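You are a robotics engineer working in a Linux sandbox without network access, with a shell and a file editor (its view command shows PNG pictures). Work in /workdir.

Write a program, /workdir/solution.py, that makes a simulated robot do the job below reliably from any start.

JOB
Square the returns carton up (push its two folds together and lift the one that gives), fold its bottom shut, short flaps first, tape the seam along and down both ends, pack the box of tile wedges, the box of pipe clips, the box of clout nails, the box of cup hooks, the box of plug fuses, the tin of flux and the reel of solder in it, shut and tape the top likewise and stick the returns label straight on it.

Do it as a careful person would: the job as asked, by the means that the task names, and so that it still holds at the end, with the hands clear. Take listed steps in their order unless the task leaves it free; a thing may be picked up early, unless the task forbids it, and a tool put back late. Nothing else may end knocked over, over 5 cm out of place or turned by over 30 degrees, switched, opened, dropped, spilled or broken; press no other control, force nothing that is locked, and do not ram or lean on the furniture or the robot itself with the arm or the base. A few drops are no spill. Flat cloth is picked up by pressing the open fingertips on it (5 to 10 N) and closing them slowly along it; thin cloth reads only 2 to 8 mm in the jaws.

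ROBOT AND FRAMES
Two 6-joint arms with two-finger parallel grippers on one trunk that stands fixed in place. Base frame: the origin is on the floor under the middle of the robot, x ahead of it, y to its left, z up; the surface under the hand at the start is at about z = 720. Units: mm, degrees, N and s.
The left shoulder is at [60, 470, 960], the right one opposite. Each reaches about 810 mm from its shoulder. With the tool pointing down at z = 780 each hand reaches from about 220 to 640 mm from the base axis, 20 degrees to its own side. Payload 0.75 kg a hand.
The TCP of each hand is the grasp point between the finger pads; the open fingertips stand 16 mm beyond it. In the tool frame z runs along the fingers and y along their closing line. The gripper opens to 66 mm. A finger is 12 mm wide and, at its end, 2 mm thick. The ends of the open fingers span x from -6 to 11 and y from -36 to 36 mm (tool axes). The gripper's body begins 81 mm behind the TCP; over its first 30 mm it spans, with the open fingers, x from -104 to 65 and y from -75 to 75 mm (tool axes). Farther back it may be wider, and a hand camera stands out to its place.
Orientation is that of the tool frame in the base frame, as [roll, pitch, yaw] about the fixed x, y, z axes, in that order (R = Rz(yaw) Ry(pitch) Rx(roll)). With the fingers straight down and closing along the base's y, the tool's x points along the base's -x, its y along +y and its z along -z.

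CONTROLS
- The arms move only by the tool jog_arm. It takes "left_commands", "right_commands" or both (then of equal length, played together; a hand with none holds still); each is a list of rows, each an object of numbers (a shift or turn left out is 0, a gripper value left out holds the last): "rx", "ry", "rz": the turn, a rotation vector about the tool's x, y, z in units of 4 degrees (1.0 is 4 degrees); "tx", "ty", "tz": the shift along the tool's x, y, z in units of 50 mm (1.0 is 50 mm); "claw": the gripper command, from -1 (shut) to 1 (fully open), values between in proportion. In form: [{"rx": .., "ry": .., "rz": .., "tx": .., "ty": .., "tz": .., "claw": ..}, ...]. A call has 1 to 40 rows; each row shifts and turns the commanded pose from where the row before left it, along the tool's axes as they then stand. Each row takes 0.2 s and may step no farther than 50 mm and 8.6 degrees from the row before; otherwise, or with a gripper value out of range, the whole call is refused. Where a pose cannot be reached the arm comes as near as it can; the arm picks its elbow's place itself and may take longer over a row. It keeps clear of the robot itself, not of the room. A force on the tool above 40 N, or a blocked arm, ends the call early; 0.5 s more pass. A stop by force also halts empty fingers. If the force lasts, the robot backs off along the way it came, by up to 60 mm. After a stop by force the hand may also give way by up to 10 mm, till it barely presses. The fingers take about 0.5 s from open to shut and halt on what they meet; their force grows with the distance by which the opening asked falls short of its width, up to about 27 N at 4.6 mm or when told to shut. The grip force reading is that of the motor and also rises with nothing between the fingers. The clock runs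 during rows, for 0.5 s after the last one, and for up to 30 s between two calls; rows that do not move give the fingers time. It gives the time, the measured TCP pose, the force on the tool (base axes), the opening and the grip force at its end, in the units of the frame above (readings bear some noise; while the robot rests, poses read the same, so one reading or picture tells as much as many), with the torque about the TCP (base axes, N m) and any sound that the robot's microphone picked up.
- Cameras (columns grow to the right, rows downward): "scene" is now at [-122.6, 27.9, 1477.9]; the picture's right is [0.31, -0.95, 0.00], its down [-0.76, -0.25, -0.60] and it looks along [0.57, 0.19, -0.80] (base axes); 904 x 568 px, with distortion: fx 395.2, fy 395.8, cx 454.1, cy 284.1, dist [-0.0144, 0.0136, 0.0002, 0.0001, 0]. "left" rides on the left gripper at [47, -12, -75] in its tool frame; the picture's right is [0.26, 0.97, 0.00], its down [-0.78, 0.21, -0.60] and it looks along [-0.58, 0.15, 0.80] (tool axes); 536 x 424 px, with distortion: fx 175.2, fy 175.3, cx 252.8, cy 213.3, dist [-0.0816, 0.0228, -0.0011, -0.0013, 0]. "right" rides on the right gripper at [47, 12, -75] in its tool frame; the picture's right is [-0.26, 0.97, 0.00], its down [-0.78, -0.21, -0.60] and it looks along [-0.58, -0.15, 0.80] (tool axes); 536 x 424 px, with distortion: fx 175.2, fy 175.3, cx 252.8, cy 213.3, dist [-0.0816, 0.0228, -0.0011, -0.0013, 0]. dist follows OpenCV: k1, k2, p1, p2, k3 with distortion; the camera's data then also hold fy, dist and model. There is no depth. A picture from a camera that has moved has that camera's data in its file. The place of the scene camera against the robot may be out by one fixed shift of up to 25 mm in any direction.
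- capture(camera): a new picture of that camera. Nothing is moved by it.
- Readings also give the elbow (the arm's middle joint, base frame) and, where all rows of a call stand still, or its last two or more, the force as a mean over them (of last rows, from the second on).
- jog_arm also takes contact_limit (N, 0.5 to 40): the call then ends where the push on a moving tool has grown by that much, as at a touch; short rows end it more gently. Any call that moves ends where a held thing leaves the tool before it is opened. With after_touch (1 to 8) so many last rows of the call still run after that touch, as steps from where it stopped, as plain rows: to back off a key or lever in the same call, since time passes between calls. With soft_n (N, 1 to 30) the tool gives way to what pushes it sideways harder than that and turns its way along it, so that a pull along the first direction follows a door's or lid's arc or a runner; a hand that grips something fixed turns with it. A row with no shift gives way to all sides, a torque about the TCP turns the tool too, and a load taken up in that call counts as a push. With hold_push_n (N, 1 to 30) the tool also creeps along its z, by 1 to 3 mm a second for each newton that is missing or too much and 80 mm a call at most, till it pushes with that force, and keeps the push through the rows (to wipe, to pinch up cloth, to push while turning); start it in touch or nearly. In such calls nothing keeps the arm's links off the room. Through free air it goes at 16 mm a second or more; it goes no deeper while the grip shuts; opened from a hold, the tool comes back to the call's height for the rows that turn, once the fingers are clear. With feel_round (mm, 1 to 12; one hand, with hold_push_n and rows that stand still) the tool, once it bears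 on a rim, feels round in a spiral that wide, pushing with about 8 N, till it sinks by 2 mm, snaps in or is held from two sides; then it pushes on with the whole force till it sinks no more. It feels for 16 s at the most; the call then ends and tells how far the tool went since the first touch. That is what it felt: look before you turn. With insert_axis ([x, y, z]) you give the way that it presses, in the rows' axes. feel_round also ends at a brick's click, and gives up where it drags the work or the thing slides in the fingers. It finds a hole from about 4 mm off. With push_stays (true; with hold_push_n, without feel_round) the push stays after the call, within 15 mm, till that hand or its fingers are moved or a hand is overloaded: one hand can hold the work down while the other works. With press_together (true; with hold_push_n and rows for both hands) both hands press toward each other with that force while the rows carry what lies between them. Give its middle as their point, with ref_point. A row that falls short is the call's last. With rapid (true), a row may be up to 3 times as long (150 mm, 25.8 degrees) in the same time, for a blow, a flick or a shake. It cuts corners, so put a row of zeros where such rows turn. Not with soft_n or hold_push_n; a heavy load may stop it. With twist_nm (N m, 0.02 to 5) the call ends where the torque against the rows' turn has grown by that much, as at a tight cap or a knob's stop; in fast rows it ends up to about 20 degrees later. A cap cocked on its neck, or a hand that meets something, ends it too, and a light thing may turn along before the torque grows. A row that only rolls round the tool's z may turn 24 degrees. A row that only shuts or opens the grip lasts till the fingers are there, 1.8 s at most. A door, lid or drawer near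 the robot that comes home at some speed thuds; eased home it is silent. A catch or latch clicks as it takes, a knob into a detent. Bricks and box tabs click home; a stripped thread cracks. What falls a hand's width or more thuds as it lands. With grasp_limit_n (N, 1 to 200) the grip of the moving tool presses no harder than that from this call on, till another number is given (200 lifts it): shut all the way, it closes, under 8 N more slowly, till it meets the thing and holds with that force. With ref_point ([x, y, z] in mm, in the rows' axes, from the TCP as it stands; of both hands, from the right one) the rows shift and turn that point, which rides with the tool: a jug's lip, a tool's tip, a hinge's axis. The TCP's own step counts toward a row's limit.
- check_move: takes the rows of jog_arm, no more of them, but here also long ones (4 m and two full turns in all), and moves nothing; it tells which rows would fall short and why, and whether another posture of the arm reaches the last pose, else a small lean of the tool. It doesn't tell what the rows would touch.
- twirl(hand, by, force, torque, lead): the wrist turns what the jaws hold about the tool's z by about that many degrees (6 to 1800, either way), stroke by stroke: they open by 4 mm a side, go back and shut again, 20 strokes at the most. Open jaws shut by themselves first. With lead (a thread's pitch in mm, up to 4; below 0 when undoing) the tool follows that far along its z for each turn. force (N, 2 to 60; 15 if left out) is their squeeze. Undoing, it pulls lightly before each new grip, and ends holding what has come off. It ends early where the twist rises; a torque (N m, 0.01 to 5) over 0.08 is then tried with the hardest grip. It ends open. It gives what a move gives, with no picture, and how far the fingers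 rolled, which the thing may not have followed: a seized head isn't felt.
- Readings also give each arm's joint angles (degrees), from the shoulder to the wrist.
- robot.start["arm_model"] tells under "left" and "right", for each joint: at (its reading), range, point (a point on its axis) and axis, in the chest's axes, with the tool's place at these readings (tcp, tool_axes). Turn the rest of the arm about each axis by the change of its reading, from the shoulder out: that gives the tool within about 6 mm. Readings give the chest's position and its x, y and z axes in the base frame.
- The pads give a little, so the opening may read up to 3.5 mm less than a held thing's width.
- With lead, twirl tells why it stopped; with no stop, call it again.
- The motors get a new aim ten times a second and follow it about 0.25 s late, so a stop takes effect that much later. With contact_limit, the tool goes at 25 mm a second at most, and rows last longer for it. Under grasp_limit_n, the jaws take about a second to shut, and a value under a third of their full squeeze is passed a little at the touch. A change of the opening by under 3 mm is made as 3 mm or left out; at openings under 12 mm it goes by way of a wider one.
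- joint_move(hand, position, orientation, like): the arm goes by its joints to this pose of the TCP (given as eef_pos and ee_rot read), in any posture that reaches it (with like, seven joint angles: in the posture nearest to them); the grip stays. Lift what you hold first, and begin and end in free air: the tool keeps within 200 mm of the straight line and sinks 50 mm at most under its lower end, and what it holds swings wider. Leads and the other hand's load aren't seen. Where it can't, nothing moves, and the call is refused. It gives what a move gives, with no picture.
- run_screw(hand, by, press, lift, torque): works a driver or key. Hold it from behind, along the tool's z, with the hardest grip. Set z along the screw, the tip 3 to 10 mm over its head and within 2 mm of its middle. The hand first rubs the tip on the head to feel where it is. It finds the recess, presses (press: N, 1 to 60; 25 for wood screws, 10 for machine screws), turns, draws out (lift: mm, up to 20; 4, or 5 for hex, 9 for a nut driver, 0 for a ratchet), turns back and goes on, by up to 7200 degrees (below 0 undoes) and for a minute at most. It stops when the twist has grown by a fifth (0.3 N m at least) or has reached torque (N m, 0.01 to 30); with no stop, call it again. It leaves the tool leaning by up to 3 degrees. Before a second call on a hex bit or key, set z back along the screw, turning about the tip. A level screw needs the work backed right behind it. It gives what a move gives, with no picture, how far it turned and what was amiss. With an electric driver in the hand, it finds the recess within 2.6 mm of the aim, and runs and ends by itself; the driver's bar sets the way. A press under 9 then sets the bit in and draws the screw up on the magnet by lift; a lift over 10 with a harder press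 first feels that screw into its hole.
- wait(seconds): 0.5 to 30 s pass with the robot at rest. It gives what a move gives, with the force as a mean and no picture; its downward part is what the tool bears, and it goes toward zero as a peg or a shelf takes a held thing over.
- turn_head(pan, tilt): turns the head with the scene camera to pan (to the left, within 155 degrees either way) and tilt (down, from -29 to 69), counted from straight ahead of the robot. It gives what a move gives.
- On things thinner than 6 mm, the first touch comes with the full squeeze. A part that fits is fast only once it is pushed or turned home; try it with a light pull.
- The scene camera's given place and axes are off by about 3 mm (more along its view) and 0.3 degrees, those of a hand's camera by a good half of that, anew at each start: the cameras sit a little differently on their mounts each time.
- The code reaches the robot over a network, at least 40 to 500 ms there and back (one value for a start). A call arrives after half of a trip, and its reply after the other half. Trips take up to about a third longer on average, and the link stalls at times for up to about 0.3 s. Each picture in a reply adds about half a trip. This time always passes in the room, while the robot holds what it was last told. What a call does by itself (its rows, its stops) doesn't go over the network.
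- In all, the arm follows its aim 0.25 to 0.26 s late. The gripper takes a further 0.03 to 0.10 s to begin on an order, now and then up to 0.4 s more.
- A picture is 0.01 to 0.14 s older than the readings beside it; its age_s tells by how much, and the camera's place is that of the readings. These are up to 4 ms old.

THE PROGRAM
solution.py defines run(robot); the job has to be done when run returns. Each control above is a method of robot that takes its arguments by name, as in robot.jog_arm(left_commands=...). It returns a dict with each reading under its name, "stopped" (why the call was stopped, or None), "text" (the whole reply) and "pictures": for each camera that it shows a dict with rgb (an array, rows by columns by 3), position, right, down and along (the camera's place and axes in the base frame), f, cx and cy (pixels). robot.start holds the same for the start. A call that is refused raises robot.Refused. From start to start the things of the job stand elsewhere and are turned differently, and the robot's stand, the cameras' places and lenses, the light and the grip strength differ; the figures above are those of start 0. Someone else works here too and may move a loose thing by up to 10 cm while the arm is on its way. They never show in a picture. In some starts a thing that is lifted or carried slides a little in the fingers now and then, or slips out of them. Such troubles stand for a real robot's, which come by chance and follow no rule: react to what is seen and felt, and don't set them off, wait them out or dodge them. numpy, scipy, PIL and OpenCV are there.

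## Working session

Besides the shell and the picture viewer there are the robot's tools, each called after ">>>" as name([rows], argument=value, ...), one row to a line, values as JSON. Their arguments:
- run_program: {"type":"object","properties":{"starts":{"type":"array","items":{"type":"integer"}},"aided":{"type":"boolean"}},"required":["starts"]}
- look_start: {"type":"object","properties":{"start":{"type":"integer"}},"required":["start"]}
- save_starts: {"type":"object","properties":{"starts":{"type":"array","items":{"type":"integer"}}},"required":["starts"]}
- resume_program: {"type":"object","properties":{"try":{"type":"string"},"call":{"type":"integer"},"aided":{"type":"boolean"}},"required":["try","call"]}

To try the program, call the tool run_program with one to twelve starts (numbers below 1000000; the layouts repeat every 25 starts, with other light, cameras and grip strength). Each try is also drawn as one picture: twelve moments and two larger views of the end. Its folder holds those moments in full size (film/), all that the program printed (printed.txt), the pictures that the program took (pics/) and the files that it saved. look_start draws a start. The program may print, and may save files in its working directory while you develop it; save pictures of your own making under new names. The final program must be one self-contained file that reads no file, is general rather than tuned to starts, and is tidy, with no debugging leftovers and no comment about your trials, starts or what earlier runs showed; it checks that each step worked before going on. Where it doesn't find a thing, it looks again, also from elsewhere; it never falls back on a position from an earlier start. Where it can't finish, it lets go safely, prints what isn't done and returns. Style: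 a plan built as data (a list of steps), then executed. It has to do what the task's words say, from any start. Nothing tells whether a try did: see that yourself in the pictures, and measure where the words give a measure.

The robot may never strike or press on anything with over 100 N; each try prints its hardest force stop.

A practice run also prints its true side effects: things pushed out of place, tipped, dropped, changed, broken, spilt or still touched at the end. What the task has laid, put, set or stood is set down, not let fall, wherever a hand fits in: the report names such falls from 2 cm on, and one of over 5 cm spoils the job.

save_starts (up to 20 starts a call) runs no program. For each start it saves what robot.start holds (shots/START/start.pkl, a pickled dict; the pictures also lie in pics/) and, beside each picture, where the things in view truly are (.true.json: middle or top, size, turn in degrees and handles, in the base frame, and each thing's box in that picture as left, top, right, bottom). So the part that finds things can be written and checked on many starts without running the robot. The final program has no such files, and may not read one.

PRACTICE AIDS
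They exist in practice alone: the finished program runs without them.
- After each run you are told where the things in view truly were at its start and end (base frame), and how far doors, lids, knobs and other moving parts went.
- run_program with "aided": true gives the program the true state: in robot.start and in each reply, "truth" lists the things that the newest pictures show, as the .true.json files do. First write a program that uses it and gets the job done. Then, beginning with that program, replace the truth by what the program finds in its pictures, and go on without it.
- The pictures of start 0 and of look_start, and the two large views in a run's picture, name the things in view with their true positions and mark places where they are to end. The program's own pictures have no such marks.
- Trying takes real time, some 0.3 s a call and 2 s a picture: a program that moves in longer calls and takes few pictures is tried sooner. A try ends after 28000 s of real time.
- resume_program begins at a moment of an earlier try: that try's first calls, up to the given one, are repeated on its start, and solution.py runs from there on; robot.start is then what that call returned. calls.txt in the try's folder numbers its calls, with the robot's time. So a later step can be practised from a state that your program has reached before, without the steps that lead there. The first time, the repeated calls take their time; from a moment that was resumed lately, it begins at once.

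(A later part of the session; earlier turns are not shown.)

```bash
cd /workdir; wc -l src/*.py; cat w/b.sh
```

```text
   208 src/a_geom.py
   253 src/b_motion.py
   198 src/c_sight.py
   269 src/d_space.py
    98 src/dev.py
    58 src/e_carton.py
    88 src/f_looks.py
   195 src/g_eyes.py
   255 src/h_bench.py
   301 src/i_wares.py
   277 src/j_tube.py
   200 src/k_flaps.py
   157 src/l_tape.py
   110 src/m_label.py
    96 src/z_plan.py
  2763 total
#!/bin/bash
# b.sh LAST ONCE [RUNDIR STEP] : build a dev solution.py (stop after step LAST; ONCE=max tries or 0; resume at STEP)
cd /workdir
python3 - "$@" <<'Q'
import sys,pickle,base64,glob,os
a=b=''
if len(sys.argv)>3:
    d=sorted(glob.glob(f'runs/{sys.argv[3]}*'))[-1]; n,a,b=pickle.load(open(f'{d}/state{int(sys.argv[4]):02d}.pk','rb')); a,b=(base64.b64encode(x).decode() for x in(a,b)); print('resume',d[5:],'call',n)
src=''.join(open(f).read() for f in sorted(glob.glob('src/[a-z]_*.py')))+f'\nLAST,ONCE={sys.argv[1]},{sys.argv[2]}\nRESUME={a!r}\nRESUME0={b!r}\n'+open('src/dev.py').read()+(open(os.environ['EXP']).read() if os.environ.get('EXP') else '')
compile(src,'solution.py','exec'); open('solution.py','w').write(src)
Q
python3 - <<'Q'
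import os,pickle,runpy
os.chdir('/workdir/w/dry'); G=runpy.run_path('/workdir/solution.py')
class R: start=pickle.load(open('/workdir/shots/7/start.pkl','rb'))
G['Dev'](R)
Q
```

```bash
cd /workdir; cat src/a_geom.py src/b_motion.py
```

```text
import copy
import itertools
import math
import re
from collections import namedtuple
from contextlib import suppress
from functools import cached_property, partial

import cv2
import numpy as np
from scipy import ndimage, optimize, sparse
from scipy.spatial import distance

# ---------------------------------------------------------------- geometry

X, Y, Z = np.eye(3)
TABLE = 720.0


class Trouble(Exception):
    """A step did not work out."""


class OutOfReach(Trouble):
    """An arm cannot follow a path."""


def vec(*a):
    return np.array(a, float)


def norm(v):
    return float(np.linalg.norm(v))


def unit(v):
    return np.asarray(v, float) / np.linalg.norm(v)


def cos_sin(deg):
    return math.cos(math.radians(deg)), math.sin(math.radians(deg))


def wrap(deg, period=360):
    return (deg + period / 2) % period - period / 2


def rot_x(deg):
    c, s = cos_sin(deg)
    return np.array([[1, 0, 0], [0, c, -s], [0, s, c]])


def rot_y(deg):
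    c, s = cos_sin(deg)
    return np.array([[c, 0, s], [0, 1, 0], [-s, 0, c]])


def rot_z(deg):
    c, s = cos_sin(deg)
    return np.array([[c, -s, 0], [s, c, 0], [0, 0, 1]])


def from_rotvec(deg):
    return cv2.Rodrigues(np.radians(np.asarray(deg, float)))[0]


def to_rotvec(R):
    v = vec(R[2, 1] - R[1, 2], R[0, 2] - R[2, 0], R[1, 0] - R[0, 1]) / 2
    s, c = norm(v), (np.trace(R) - 1) / 2
    if s < 1e-4:
        return np.degrees(v if c > 0 else cv2.Rodrigues(R)[0].ravel())
    return v * math.degrees(math.atan2(s, c)) / s


def from_euler(e):
    return rot_z(e[2]) @ rot_y(e[1]) @ rot_x(e[0])


def to_euler(R):
    yaw = math.degrees(math.atan2(R[1, 0], R[0, 0]))
    B = rot_z(-yaw) @ R
    return [math.degrees(math.atan2(-B[1, 2], B[1, 1])), math.degrees(math.atan2(-B[2, 0], B[0, 0])), yaw]


def heading(v):
    return math.degrees(math.atan2(v[1], v[0]))


def frame(z, x=None, y=None):
    """Axes with the given z, and x or y as near to the given direction as can be."""
    z = unit(z)
    if y is None:
        y = np.cross(z, x)
    x = unit(np.cross(y, z))
    return np.column_stack([x, np.cross(z, x), z])


class Pose(namedtuple('Pose', 'p R')):
    """A place and its axes, or a stack of them. pose @ pose chains them, pose @ points maps points."""

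    def __matmul__(self, other):
        if isinstance(other, Pose):
            return Pose(self.p + (self.R @ other.p[..., None])[..., 0], self.R @ other.R)
        return self.p + (self.R @ np.asarray(other, float)[..., None])[..., 0]

    def inverse(self):
        return Pose(-self.R.T @ self.p, self.R.T)

    def local(self, points):
        return (np.asarray(points, float) - self.p) @ self.R

    def shifted(self, d):
        return Pose(self.p + d, self.R)

    def ahead(self, mm):
        return Pose(self.p + mm * self.R[..., 2], self.R)

    def toward(self, other, f):
        return Pose(self.p + f * (other.p - self.p), self.R @ from_rotvec(f * to_rotvec(self.R.T @ other.R)))

    def angle_to(self, other):
        return norm(to_rotvec(self.R.T @ other.R))


def stack(poses):
    return Pose(np.array([pose.p for pose in poses]), np.array([pose.R for pose in poses]))


def turned(R):
    return Pose(np.zeros(R.shape[:-1]), R)


def slid(x, y, yaw):
    return Pose(vec(x, y, 0), rot_z(yaw))


def on_table(x, y, yaw):
    return Pose(vec(x, y, TABLE), rot_z(yaw))


def yaw_of(pose):
    return heading(pose.R[:, 0])


def family(*ranges):
    """Every way of taking one value from each range, as rows."""
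    return np.array(list(itertools.product(*ranges)), float)


WORLD = turned(np.eye(3))
DOWN = frame(-Z, y=Y)
TIP = 16.0


def tips_at(point, R):
    """The tool pose that puts the middle of the fingertips at a point."""
    return Pose(np.asarray(point, float) - TIP * R[..., 2], R)


# ---------------------------------------------------------------- kinematics

SIDES = ('left', 'right')
SIGN = {'left': 1, 'right': -1}
SHOULDER = {side: vec(60, 470 * SIGN[side], 960) for side in SIDES}
UPPER, UPPER_BEND, FORE, HAND = math.hypot(300, 60), math.degrees(math.atan2(60, 300)), 300.0, 199.7
LIMITS = np.array([[-175, 175], [-104, 70], [2, 178], [-175, 175], [-105, 126], [-175, 175]], float)
Links = namedtuple('Links', 'tool elbow wrist axes')


def links(side, q):
    s = -SIGN[side]
    waist = rot_z(s * q[0])
    elbow = SHOULDER[side] + waist @ rot_y(q[1] + UPPER_BEND)[:, 2] * UPPER
    fore = waist @ rot_y(q[1] + q[2])
    wrist = elbow + fore[:, 2] * FORE
    rolled = fore @ rot_z(s * q[3])
    R = rolled @ rot_y(q[4]) @ rot_z(s * q[5])
    axes = np.array([s * Z, waist[:, 1], waist[:, 1], s * fore[:, 2], rolled[:, 1], s * R[:, 2]])
    return Links(Pose(wrist + R[:, 2] * HAND, R), elbow, wrist, axes)


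def jacobian(side, q):
    """Shift (mm) and turn (rad) of the tool per radian of each joint."""
    k = links(side, q)
    origins = np.array([SHOULDER[side], SHOULDER[side], k.elbow, k.wrist, k.wrist, k.wrist])
    return np.vstack([np.cross(k.axes, k.tool.p - origins).T, k.axes.T])


def postures(side, pose):
    """Joint angles for a pose, or a stack, with the elbow up: one set for each way of bending the wrist; NaN if none."""
    s = -SIGN[side]
    x, y, z = (pose.p - pose.R[..., 2] * HAND - SHOULDER[side]).T
    d = np.sqrt(x * x + y * y + z * z)
    d = np.where((d > 60) & (d < UPPER + FORE - 0.5), d, np.nan)
    yaw, lean = np.arctan2(y, x), np.arctan2(np.hypot(x, y), z)
    shoulder = lean - np.arccos((UPPER ** 2 + d * d - FORE ** 2) / (2 * UPPER * d)) - math.radians(UPPER_BEND)
    pitch = lean + np.arccos((FORE ** 2 + d * d - UPPER ** 2) / (2 * FORE * d))
    cy, sy, cp, sp = np.cos(yaw), np.sin(yaw), np.cos(pitch), np.sin(pitch)
    fore = np.array([[cy * cp, -sy, cy * sp], [sy * cp, cy, sy * sp], [-sp, 0 * sp, cp]]).T
    W = fore @ pose.R
    bend = np.arccos(np.clip(W[..., 2, 2], -1, 1))
    return np.degrees([np.array([s * yaw, shoulder, pitch - shoulder, s * np.arctan2(f * W[..., 1, 2], f * W[..., 0, 2]),
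                                 f * bend, s * np.arctan2(f * W[..., 2, 1], -f * W[..., 2, 0])]).T for f in (1, -1)])


def margin(q):
    """Degrees to the nearest joint limit."""
    return np.nan_to_num(np.minimum(q - LIMITS[:, 0], LIMITS[:, 1] - q).min(-1), nan=-1)

# ---------------------------------------------------------------- moving the arms

STIFFNESS = vec(75, 265, 227, 80, 150, 12)
# How far each joint rests from its aim: by its load, by friction and by friction under load; and the doubt in that.
LAG = np.array([[0, 0.08, 0.04, 0.3, 0.15, 0], [0.12, 0.2, 0.1, 0.25, 0.2, 0.2], [0, 0.07, 0.09, 0, 0, 0]]).T
LAG_DOUBT = np.array([[0.01, 0.08, 0.06, 0.6, 0.5, 0.01], [0.08] * 6, [0.01, 0.03, 0.03, 0.01, 0.01, 0.01]]).T
OPEN, SHUT = 66.0, 0.0
NO_PUSH = np.zeros(3)
Way = namedtuple('Way', 'pose opening push', defaults=(None, NO_PUSH))
Knot = namedtuple('Knot', 'q opening push', defaults=(None, NO_PUSH))
Load = namedtuple('Load', 'balls weight centre point up')
NO_LOAD = Load(np.zeros((0, 4)), 0.0, np.zeros(3), TIP * Z, None)


def gravity_torques(side, q):
    k = links(side, q)
    fore = unit(k.wrist - k.elbow)
    masses = [(0.8, (SHOULDER[side] + k.elbow) / 2, 2), (0.45, k.elbow + 120 * fore, 3),
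              (0.35, k.wrist - 40 * fore, 4), (0.8, k.wrist + 85 * k.tool.R[:, 2], 6)]
    origins = [SHOULDER[side], SHOULDER[side], k.elbow, k.wrist, k.wrist, k.wrist]
    out = np.zeros(6)
    for mass, at, joints in masses:
        for i in range(joints):
            arm, axis = at - origins[i], k.axes[i]
            out[i] += 9.81e-3 * mass * (arm[0] * axis[1] - arm[1] * axis[0])
    return out


def lag_terms(side, q, drag):
    weight = gravity_torques(side, q)
    return np.column_stack([weight, -drag, -drag * np.abs(weight)])


def across(orders):
    """Joint aims of the arms (row, arm, joint), changed so that a wrist passes its straight posture in one pure step.

    Returns all but the first, each with the number of the row that it stems from."""
    orders[..., 4] = np.copysign(np.maximum(np.abs(orders[..., 4]), 2), orders[..., 4])
    out, stems = [], []
    for i, (a, b) in enumerate(zip(orders, orders[1:])):
        passing = a[:, 4] * b[:, 4] < 0
        for end in (a, b) if passing.any() else ():
            out.append((a + b) / 2)
            out[-1][passing, 4] = np.copysign(2, end[passing, 4])
        out.append(b)
        stems += [i] * (len(out) - len(stems))
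    return list(zip(out, stems))


class Arm:
    """One arm: turns true tool poses into commands and readings into true poses."""

    def __init__(self, side):
        self.side = side
        self.zero, self.base, self.mount = np.zeros(6), np.zeros(3), np.zeros(6)
        self.sent = self.order = self.aim = self.q = None
        self.lag, self.rests, self.exact = LAG.copy(), [], False
        self.load, self.borne, self.held, self.trail = NO_LOAD, 0.0, None, []
        self.drag, self.push, self.opening = np.zeros(6), np.zeros(3), OPEN

    def read(self, reply):
        side = self.side
        self.q = np.delete(reply[side + '_joint angles'], 2)
        self.raw = Pose(vec(*reply[side + '_eef_pos']), from_euler(reply[side + '_ee_rot']))
        self.force = vec(*reply[side + '_contact_force'])
        self.width = reply[side + '_gripper_width']

    def restart(self):
        """Takes the measured pose for the commanded one, as the robot does after a stop."""
        self.sent, self.order, self.aim, self.exact = self.raw, self.q, self.q, False
        self.drag, self.push = np.zeros(6), np.zeros(3)

    def fall_short(self, before, after, text):
        """Works out what stays commanded when a row between two joint aims ends as a reply's text tells."""
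        short = re.search(r'short by ([\d.]+)', text)
        length = norm(links(self.side, before).tool.p - links(self.side, after).tool.p) + 1e-6
        self.order = after + min(float(short.group(1)) / length if short else 0, 1) * (before - after)
        if short and abs(self.q[4]) < 5:
            self.order += (self.q[3] - self.order[3]) * vec(0, 0, 0, 1, 0, -1)
        self.sent, self.exact = links(self.side, self.order).tool, False

    def true_pose(self, q):
        return links(self.side, q + self.zero).tool.shifted(self.base)

    @property
    def pose(self):
        return self.true_pose(self.q)

    @property
    def goal(self):
        return self.true_pose(self.aim)

    def options(self, pose):
        return postures(self.side, pose.shifted(-self.base)) - self.zero

    def solve(self, pose, near):
        q = min(self.options(pose), key=lambda a: np.abs(a - near).sum())
        if margin(q) < 1:
            raise OutOfReach(f'the {self.side} hand cannot reach {pose.p.round()}')
        return q

    def learn(self):
        """Refits the joints' lag to where the arm has come to rest in free air."""
        if self.borne or abs(self.q[4]) < 12 or self.q[2] < 35 or np.abs(self.q - self.order).max() > 4:
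            return
        self.rests.append((lag_terms(self.side, self.q, self.drag), self.q - self.order))
        terms, errors = map(np.array, zip(*self.rests))
        for i in range(6):
            prior = (0.3 / LAG_DOUBT[i]) ** 2
            self.lag[i] = np.linalg.solve(terms[:, i].T @ terms[:, i] + np.diag(prior),
                                          terms[:, i].T @ errors[:, i] + prior * LAG[i])

    def head_for(self, knot):
        """The joint aims that make the soft joints stand at a knot while the tool bears its load and pushes."""
        self.drag = np.clip(self.drag + (knot.q - self.aim) / 0.4, -1, 1)
        self.aim, self.push = knot.q, knot.push
        self.borne += np.clip(self.load.weight - self.borne, -1.5, 1.5)
        R, lift = links(self.side, self.aim).tool.R, self.borne * Z
        torque = np.cross(R @ self.load.point, self.push) + np.cross(R @ self.load.centre, lift)
        give = np.degrees(jacobian(self.side, self.aim).T @ np.append(self.push + lift, torque) / 1000 / STIFFNESS)
        order = self.aim + give - (self.lag * lag_terms(self.side, self.aim, self.drag)).sum(1)
        order[2] = max(order[2], UPPER_BEND + 6)
        return np.clip(order, LIMITS[:, 0] + 0.5, LIMITS[:, 1] - 0.5)

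    def row(self, order, opening):
        """The row for jog_arm that leads on to the given joint aims."""
        delta = self.sent.inverse() @ links(self.side, order).tool
        turn = to_rotvec(delta.R)
        part = min(1, 49.5 / (norm(delta.p) + 1e-9), 8.55 / (norm(turn) + 1e-9))
        shift, turn = part * delta.p, part * turn
        self.sent, self.order = self.sent @ Pose(shift, from_rotvec(turn)), order
        row = dict(zip(('tx', 'ty', 'tz', 'rx', 'ry', 'rz'), [*(shift / 50).tolist(), *(turn / 4).tolist()]))
        if opening is not None:
            row['claw'], self.opening = claw(opening), opening
        return row


def slack(knots):
    """Knots that leave the jaws as they are and do not push."""
    return [Knot(knot.q) for knot in knots]


def moved(side, knots, shift):
    """Knots with the tool shifted a little."""
    def move(q):
        slopes = jacobian(side, q) * np.repeat((1, 200), 3)[:, None]
        return q + np.degrees(np.linalg.solve(slopes.T @ slopes + 100 * np.eye(6), shift @ slopes[:3]))

    return [knot._replace(q=move(knot.q)) for knot in knots]


def claw(opening):
    return float(2 * opening / OPEN - 1)


class Rig:
    """The robot with both arms."""

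    def __init__(self, robot):
        self.robot = robot
        self.arms = {side: Arm(side) for side in SIDES}
        self.left, self.right = self.arms['left'], self.arms['right']
        self.head_shift, self.head_mount, self.whites, self.heard = np.zeros(3), np.zeros(6), {}, ''
        for arm in self.arms.values():
            arm.read(robot.start)
            arm.restart()

    def call(self, control, **arguments):
        reply = getattr(self.robot, control)(**arguments)
        if 'left_eef_pos' in reply:
            for arm in self.arms.values():
                arm.read(reply)
        self.heard += reply.get('heard') or ''
        return reply

    def move(self, step=30, turn=6, **ways):
        """Takes one or both hands straight to a pose or Way each."""
        ways = {side: way if isinstance(way, Way) else Way(way) for side, way in ways.items()}
        count = max(max(norm(way.pose.p - self.arms[side].goal.p) / 25, way.pose.angle_to(self.arms[side].goal) / 8, 1)
                    for side, way in ways.items())
        knots = {}
        for side, way in ways.items():
            arm = self.arms[side]
            knots[side] = [Knot(arm.aim)]
            for f in np.linspace(0, 1, math.ceil(count) + 1)[1:]:
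                q = arm.solve(arm.goal.toward(way.pose, f), knots[side][-1].q)
                knots[side].append(Knot(q, way.opening, arm.push + f * (way.push - arm.push)))
        self.follow(step, turn, **{side: run[1:] for side, run in knots.items()})

    def follow(self, step=30, turn=6, **knots):
        """Takes one or both arms through Knots, side by side, at most step mm and turn degrees in a row."""
        rows = {side: [] for side in knots}
        last = {side: Knot(self.arms[side].aim, None, self.arms[side].push) for side in knots}
        for pair in zip(*knots.values()):
            target = dict(zip(knots, pair))
            count = max(self.rows_needed(side, last[side], knot, step, turn) for side, knot in target.items())
            for side, (q, opening, push) in target.items():
                rows[side] += [Knot(last[side].q + f * (q - last[side].q), opening,
                                    last[side].push + f * (push - last[side].push)) for f in np.arange(1, count + 1) / count]
            last = target
        self.play(rows)

    @staticmethod
    def rows_needed(side, a, b, step, turn):
        poses = [links(side, q).tool for q in np.linspace(a.q, b.q, 5)]
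        pace = max(max(norm(u.p - v.p) / step, u.angle_to(v) / turn) for u, v in zip(poses, poses[1:]))
        return math.ceil(max(4 * pace, np.abs(b.q - a.q).max() / 8, norm(b.push - a.push) / 5, 1) - 0.05)

    def play(self, knots, tries=3):
        """Sends one row for each knot. An arm that sticks at its straight wrist is bent through it from where it is."""
        arms = [self.arms[side] for side in knots]
        for arm in arms:
            arm.trail += [knot.q for knot in knots[arm.side]]
        orders = [[arm.order] + [arm.head_for(knot) for knot in knots[arm.side]] for arm in arms]
        rows = across(np.array(orders).swapaxes(0, 1))
        while rows:
            passed = [[arm.order for arm in arms]] + [order for order, _ in rows[:40]]
            reply = self.call('jog_arm', **{arm.side + '_commands': [arm.row(order[i], knots[arm.side][stem].opening)
                                                                    for order, stem in rows[:40]] for i, arm in enumerate(arms)})
            short = {key.split()[0]: text for key, text in reply.items() if 'out of reach' in key}
            if reply['stopped']:
                for arm in arms:
                    arm.restart()
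                raise Trouble(reply['stopped'])
            if not short:
                rows = rows[40:]
                continue
            number, tries = min(int(re.search(r'\d+', text).group()) for text in short.values()), tries - 1
            for arm, before, after in zip(arms, passed[number - 1], passed[number]):
                arm.fall_short(before, after, short.get(arm.side, ''))
            if not tries or any(abs(self.arms[side].q[4]) > 5 for side in short):
                for arm in arms:
                    arm.aim, arm.push = arm.q, NO_PUSH
                raise Trouble('an arm fell short at ' + ' and '.join(short.values()))
            through = np.array([arm.order for arm in arms])
            through[:, 4] = passed[number][:, 4]
            rows = [(through, rows[number - 1][1])] + rows[number - 1:]

    def pin(self, side):
        """Tells the robot an arm's present aim outright, so that it is known exactly again."""
        arm = self.arms[side]
        pose = links(side, arm.order).tool
        self.call('joint_move', hand=side, position=pose.p.tolist(), orientation=to_euler(pose.R),
                  like=np.insert(arm.order, 2, 0).tolist())
        arm.sent, arm.exact = pose, True

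    def grip(self, **openings):
        """Sets the jaws' openings while the hands stay as they are."""
        self.call('jog_arm', **{side + '_commands': [{'claw': claw(opening)}] for side, opening in openings.items()})
        for side, opening in openings.items():
            self.arms[side].opening = opening
```

```bash
cd /workdir; cat src/d_space.py src/e_carton.py
```

```text
# ---------------------------------------------------------------- keeping clear

Block = namedtuple('Block', 'pose half')


def block(pose, low, high):
    """The box between two corners that are given in a pose's axes."""
    low, high = vec(*low), vec(*high)
    return Block(Pose(pose @ ((low + high) / 2), pose.R), np.abs(high - low) / 2)


def balls_on(low, high, radius=5, gap=13):
    """Balls (x, y, z, radius) that line the faces of a box."""
    ticks = [np.linspace(a + radius, b - radius, max(2, math.ceil((b - a - 2 * radius) / gap) + 1))
             for a, b in zip(low, high)]
    return np.array([[*p, radius] for p in itertools.product(*ticks) if any(c in (t[0], t[-1]) for c, t in zip(p, ticks))])


def finger_balls():
    balls = []
    for z in (14.5, 10, 4, -3, -11, -20, -30, -42, -55, -68):
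        back = min(TIP - z, 61)
        inner, outer, wide = 0.087 * back, 2 + 0.41 * back, np.interp(back, (0, 61), (8.5, 30))
        radius = min((outer - inner) / 2, 6)
        across = np.linspace(radius - wide, wide - radius, math.ceil(2 * (wide - radius) / (4 + radius)) + 1)
        balls += [[x + 2.5, y, z, radius] for x in across for y in {round(inner + radius, 1), round(outer - radius, 1)}]
    return np.array(balls)


FINGER = finger_balls()
PALM = np.vstack([balls_on((-30, -75, -104), (25, 75, -79), 7, 16), balls_on((-104, -25, -140), (-30, 25, -92), 8, 18),
                  balls_on((30, -28, -98), (65, 28, -72), 7, 16), [[0, 0, z, 36] for z in (-130, -160, -200)]])
TOP, SLAB = block(WORLD, (100, -1000, 0), (1200, 1000, TABLE)), block(WORLD, (-300, -700, 770), (175, 700, 830))
FURNITURE = [TOP, SLAB]


LIMB_RADII = vec(36, 36, 36, 36, 36, 38, 45, 52, 40, 30, 30, 30)
Balls = namedtuple('Balls', 'centres radii')


def arm_balls(side, tool, q, opening, load):
    """Balls that cover an arm, or a stack of them: first the fingers and what they hold, then the hand and links."""
    finger = FINGER + (0, opening / 2, 0, 0)
    hand = np.vstack([finger, finger * (1, -1, 1, 1), load.balls, PALM])
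    yaw, lean = np.radians(-SIGN[side] * q[..., 0]), np.radians(q[..., 1] + UPPER_BEND)
    upper = UPPER * np.array([np.cos(yaw) * np.sin(lean), np.sin(yaw) * np.sin(lean), np.cos(lean)]).T[..., None, :]
    elbow, wrist, f = SHOULDER[side] + upper, tool.ahead(-HAND).p[..., None, :], np.linspace(0, 1, 8)[:, None]
    centres = [tool.p[..., None, :] + hand[:, :3] @ tool.R.swapaxes(-1, -2), wrist + f * (elbow - wrist),
               elbow - f[1:5] * upper]
    return Balls(np.concatenate(centres, -2).astype(np.float32), np.append(hand[:, 3], LIMB_RADII).astype(np.float32))


def gap_to_blocks(balls, blocks):
    gap = np.full(balls.centres.shape[:-2], 100.0)
    points = balls.centres.reshape(-1, 3)
    low, high = points.min(0) - 80, points.max(0) + 80
    for pose, half in blocks:
        extent = np.abs(pose.R) @ half
        if np.all(pose.p + extent > low) and np.all(pose.p - extent < high):
            beyond = np.abs(np.float32(pose.R.T) @ points.T - np.float32(pose.p @ pose.R)[:, None]) - np.float32(half)[:, None]
            apart = np.sqrt((np.maximum(beyond, 0) ** 2).sum(0)) + np.minimum(beyond.max(0), 0)
            gap = np.minimum(gap, (apart.reshape(balls.centres.shape[:-1]) - balls.radii).min(-1))
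    return gap


def screens(box, eye, points):
    """Whether a block lies between an eye and each of some points."""
    start = box.pose.local(eye)
    ray = box.pose.local(points) - start + 1e-9
    enter, leave = np.sort([(side * box.half - start) / ray for side in (-1, 1)], 0)
    return np.maximum(enter.max(-1), 0) < np.minimum(leave.min(-1), 1)


def joined(*rooms):
    return Balls(*map(np.concatenate, zip(*rooms)))


def coarse(balls):
    """An arm's balls with only every third one of the hand."""
    some = np.r_[0:len(balls.radii) - 15:3, -15:0]
    return Balls(balls.centres[..., some, :], balls.radii[some])


def gap_between(balls, others):
    centres, radii = coarse(balls)
    apart = (distance.cdist(centres.reshape(-1, 3), others.centres) - others.radii).min(1)
    return (apart.reshape(centres.shape[:-1]) - radii).min(-1)


def other(side):
    return SIDES[1 - SIDES.index(side)]


def route(side, start, goal, room):
    """Joint angles to pass on a way from start to goal. room(q) tells the arm's clearance."""
    ends = min(room(start), 25) - 1, min(room(goal), 25) - 1

    def length(a, b):
        return norm((a - b) * (6, 5, 4, 2, 2, 1))

    def clear(a, b):
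        fractions = np.linspace(0, 1, 2 + int(length(a, b) / 14))
        path = (a + f * (b - a) for f in sorted(fractions, key=lambda v: (v * 7.3) % 1))
        return all(room(q) >= min(25, ends[0] + length(q, start) / 8, ends[1] + length(q, goal) / 8) for q in path)

    if clear(start, goal):
        return [goal]
    random = np.random.default_rng(0)
    f = random.uniform(-0.1, 1.1, (900, 1)) + random.normal(0, 0.2, (900, 6))
    vias = start + f * (goal - start) + random.normal((0, -12, -8, 0, 0, 0), (20, 18, 18, 15, 25, 10), (900, 6))
    vias = sorted((q for q in vias if margin(q) > 6 and q[2] > 25), key=lambda q: length(start, q) + length(q, goal))
    out, back = [], []
    for via in vias:
        if room(via) < 30 or links(side, via).tool.p[0] < 120:
            continue
        reached, leads_on = clear(start, via), clear(via, goal)
        if reached and leads_on:
            return [via, goal]
        for pair in [(via, b) for b in back[:6]] * reached + [(a, via) for a in out[:6]] * leads_on:
            if clear(*pair):
                return [*pair, goal]
        out += [via] * reached
        back += [via] * leads_on
    raise OutOfReach(f'the {side} hand finds no free way')


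def strain(q):
    """How near joint angles come to their limits, to a straight elbow and to a straight wrist."""
    spare, elbow = margin(q), np.nan_to_num(q[..., 2]) - UPPER_BEND
    cost = np.maximum(0, 1 - spare / 12) + 2 * np.maximum(0, 1 - elbow / 40) ** 2
    cost += 0.5 * np.maximum(0, 1 - np.abs(np.nan_to_num(q[..., 4])) / 15)
    return np.where((spare < 2.5) | (elbow < 14), np.inf, cost)


Station = namedtuple('Station', 'poses opening push avoid touch cost', defaults=(NO_PUSH, (), (), 0.0))
Path = namedtuple('Path', 'side knots picks cost room')


def picked(stations, picks):
    return [s._replace(poses=Pose(s.poses.p[picks], s.poses.R[picks]), cost=0.0) for s in stations]


class Pilot(Rig):
    """The robot, with a sense of the room that its arms need."""

    def balls(self, side, q=None, opening=None, load=None):
        arm = self.arms[side]
        q = arm.aim if q is None else q
        return arm_balls(side, arm.true_pose(q), q, arm.opening if opening is None else opening, load or arm.load)

    def swept(self, side, knots=(Knot(None),), load=None):
        """The room that an arm takes as it stands, or at all of some knots."""
        return joined(*(coarse(self.balls(side, knot.q, knot.opening, load)) for knot in knots))

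    def room_at(self, side, station, picks, q, load, partner):
        balls = arm_balls(side, Pose(station.poses.p[picks], station.poses.R[picks]), q, station.opening, load)
        body = Balls(balls.centres[:, -len(PALM) - len(LIMB_RADII):], balls.radii[-len(PALM) - len(LIMB_RADII):])
        gaps = [gap_to_blocks(balls, [*station.avoid, SLAB]), gap_to_blocks(body, [*station.touch, TOP])]
        return np.min(gaps if partner is None else [*gaps, gap_between(balls, partner) - 15], 0)

    def costs(self, side, stations, want, turn, stay, load, partners):
        """Dynamic programming over the stations' poses and both wrist postures."""
        arm, total, before, trail = self.arms[side], None, None, []
        for station, partner in zip(stations, partners):
            count = len(station.poses.p)
            q, axes = arm.options(station.poses).reshape(-1, 6), np.tile(station.poses.R.reshape(-1, 9), (2, 1))
            own = (strain(q).reshape(2, -1) + station.cost).ravel()
            live = np.flatnonzero(own < np.inf)
            if total is None:
                apart = np.abs(q[live] - arm.aim)
                reach, came = 0.02 * apart.sum(1) + np.where(stay & (apart.max(1) > 40), np.inf, 0), live
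            else:
                was, was_q, was_axes = before
                barred = distance.cdist(q[live], was_q, 'chebyshev') > 40
                if turn is None:
                    barred |= live[:, None] % count != was % count
                else:
                    barred |= axes[live] @ was_axes.T < 1 + 2 * cos_sin(turn)[0]
                step = np.where(barred, np.inf, total + 0.04 * distance.cdist(q[live], was_q))
                reach, came = step.min(1), step.argmin(1)
            keep = reach < np.inf
            if not keep.any():
                raise OutOfReach(f'the {side} hand cannot reach {station.poses.p[0].round()}')
            live, reach, came = live[keep], reach[keep], came[keep]
            picks, back = np.unique(live % count, return_inverse=True)
            room = self.room_at(side, station, picks, q[picks], load, partner)[back]
            keep = room > 0
            if not keep.any():
                raise OutOfReach(f'the {side} hand finds no room at {station.poses.p[0].round()}')
            live, room = live[keep], room[keep]
            total = reach[keep] + own[live] + 4 * np.maximum(0, 1 - room / want) ** 2
            before = live, q[live], axes[live]
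            trail.append((live % count, q[live], came[keep], room))
        return total, trail

    def plan(self, side, stations, want=12, turn=None, stay=False, load=None, beside=None):
        """The best path that takes one pose from each station.

        The whole arm keeps clear of a station's blocks to avoid, and all but the fingers and their load of those to
        touch, if it can by want mm. From station to station the tool turns by turn degrees at most; without turn it
        takes the same pick at all of them. With stay the path begins near the present joint angles. The other arm
        takes the room that beside lists, station by station (None for none), or else stands as it does."""
        partners = beside or [self.swept(other(side))]
        partners = partners + partners[-1:] * len(stations)
        total, trail = self.costs(side, stations, want, turn, stay, load or self.arms[side].load, partners)
        at, knots, picks, room = total.argmin(), [], [], math.inf
        for station, (pick, q, came, gap) in zip(stations[::-1], trail[::-1]):
            knots.insert(0, Knot(q[at], station.opening, station.push))
            picks.insert(0, pick[at])
            room, at = min(room, gap[at]), came[at]
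        return Path(side, knots, picks, total.min() / len(stations), room)

    def rate(self, side, stations, want=12, beside=None):
        """For each pick, the cost of the path that takes it at all stations; infinite where there is none."""
        rates = np.full(len(stations[0].poses.p), np.inf)
        try:
            total, trail = self.costs(side, stations, want, None, False, NO_LOAD, [beside] * len(stations))
        except OutOfReach:
            return rates
        np.minimum.at(rates, trail[-1][0], total / len(stations))
        return rates

    def plan_both(self, left, right, **how):
        """Paths that both hands pass side by side, station by station."""
        stations = {'left': left, 'right': right}
        for side in SIDES:
            first = self.plan(side, stations[side], beside=[None], **how)
            taken = [self.swept(side, [knot]) for knot in first.knots]
            try:
                second = self.plan(other(side), stations[other(side)], beside=taken, **how)
            except OutOfReach:
                if side == SIDES[-1]:
                    raise
                continue
            return sorted((first, second), key=lambda path: path.side)

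    def travel(self, side, goal, blocks):
        """Takes an arm through free air to the given joint angles."""
        arm, partner = self.arms[side], self.swept(other(side))
        if np.abs(goal - arm.aim).max() < 0.1:
            return

        def room(q):
            balls = self.balls(side, q)
            if arm.load.up is not None and (arm.true_pose(q).R @ arm.load.up)[2] < -0.25:
                return -1
            return min(gap_to_blocks(balls, [*blocks, *FURNITURE]), gap_between(balls, partner) - 15)

        step, turn = (25, 4) if arm.load.weight else (40, 7)
        self.follow(step, turn, **{side: [Knot(q) for q in route(side, arm.aim, goal, room)]})
        arm.trail = [goal]
        arm.learn()

    def approach(self, path, blocks):
        """Brings a hand to the beginning of its path."""
        side, (q, opening, _) = path.side, path.knots[0]
        self.travel(side, q, blocks)
        if opening != self.arms[side].opening:
            self.grip(**{side: opening})

    def tread(self, paths, first, end, step, turn=6):
        """Takes hands along a part of their paths, side by side."""
        self.follow(step, turn, **{path.side: path.knots[first:end] for path in paths})

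    def retreat(self, *paths):
        """Takes hands back along their paths without pushing."""
        self.follow(14, **{path.side: slack(path.knots[::-1]) for path in paths})


# ---------------------------------------------------------------- the carton

HALF_LENGTH, HALF_WIDTH, BOARD, FLAP = 122.0, 87.0, 4.0, 86.0
BOTTOM_UP, UPRIGHT = 189.0, 105.0
NEAR, FAR, LEFT, RIGHT = 0, 180, -90, 90
SHORT, LONG = (NEAR, FAR), (LEFT, RIGHT)
HALF_TUBE = 137.0


class Tube:
    """The carton lying open-ended on a long wall. Its pose lies under that wall's middle, with x away from the robot.

    The short walls rise by an angle from the right: 0 is flat and 90 square."""

    def __init__(self, pose, angle):
        self.pose, self.angle = pose, angle

    def hull(self):
        c, s = cos_sin(self.angle)
        return block(self.pose, (-HALF_TUBE, -122 - 170 * max(c, 0), 0), (HALF_TUBE, 122 - 170 * min(c, 0), 10 + 168 * s))


class Carton:
    """The standing carton. Its pose lies on the table under its middle, with x along the seam and toward the robot.

    An upper flap is named by the heading of its wall in those axes. Its fold is 0 upright and 90 shut."""

    def __init__(self, pose, top):
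        self.pose, self.top = pose, top
        self.folds = dict.fromkeys(SHORT + LONG, 0.0)

    def hinge(self, flap):
        """Axes in the middle of a flap's crease: x outward, z up."""
        out, height = (HALF_LENGTH, self.top - 6) if flap in SHORT else (HALF_WIDTH, self.top - 2)
        return self.pose @ Pose(rot_z(flap) @ vec(out, 0, height), rot_z(flap))

    def flap(self, flap, fold):
        """Axes of a folded flap: x out of its outer face, z from the crease to its edge."""
        return self.hinge(flap) @ turned(rot_y(-fold))

    def flap_block(self, flap, fold=None):
        half = HALF_WIDTH - 4 if flap in SHORT else HALF_LENGTH - 1
        return block(self.flap(flap, self.folds[flap] if fold is None else fold), (-2, -half, 0), (2, half, FLAP))

    def walls(self):
        return [block(self.hinge(flap), (-2, -half, -self.top), (2, half, 0))
                for flaps, half in ((SHORT, HALF_WIDTH), (LONG, HALF_LENGTH)) for flap in flaps]

    def blocks(self, but=()):
        return self.walls() + [self.flap_block(flap) for flap in self.folds if flap not in but]

    def body(self, above=0):
        return block(self.pose, (-HALF_LENGTH - 2, -HALF_WIDTH - 2, 0), (HALF_LENGTH + 2, HALF_WIDTH + 2, self.top + above))

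    def hull(self):
        return self.body(max(FLAP * max(cos_sin(fold)[0], 0) for fold in self.folds.values()))
```

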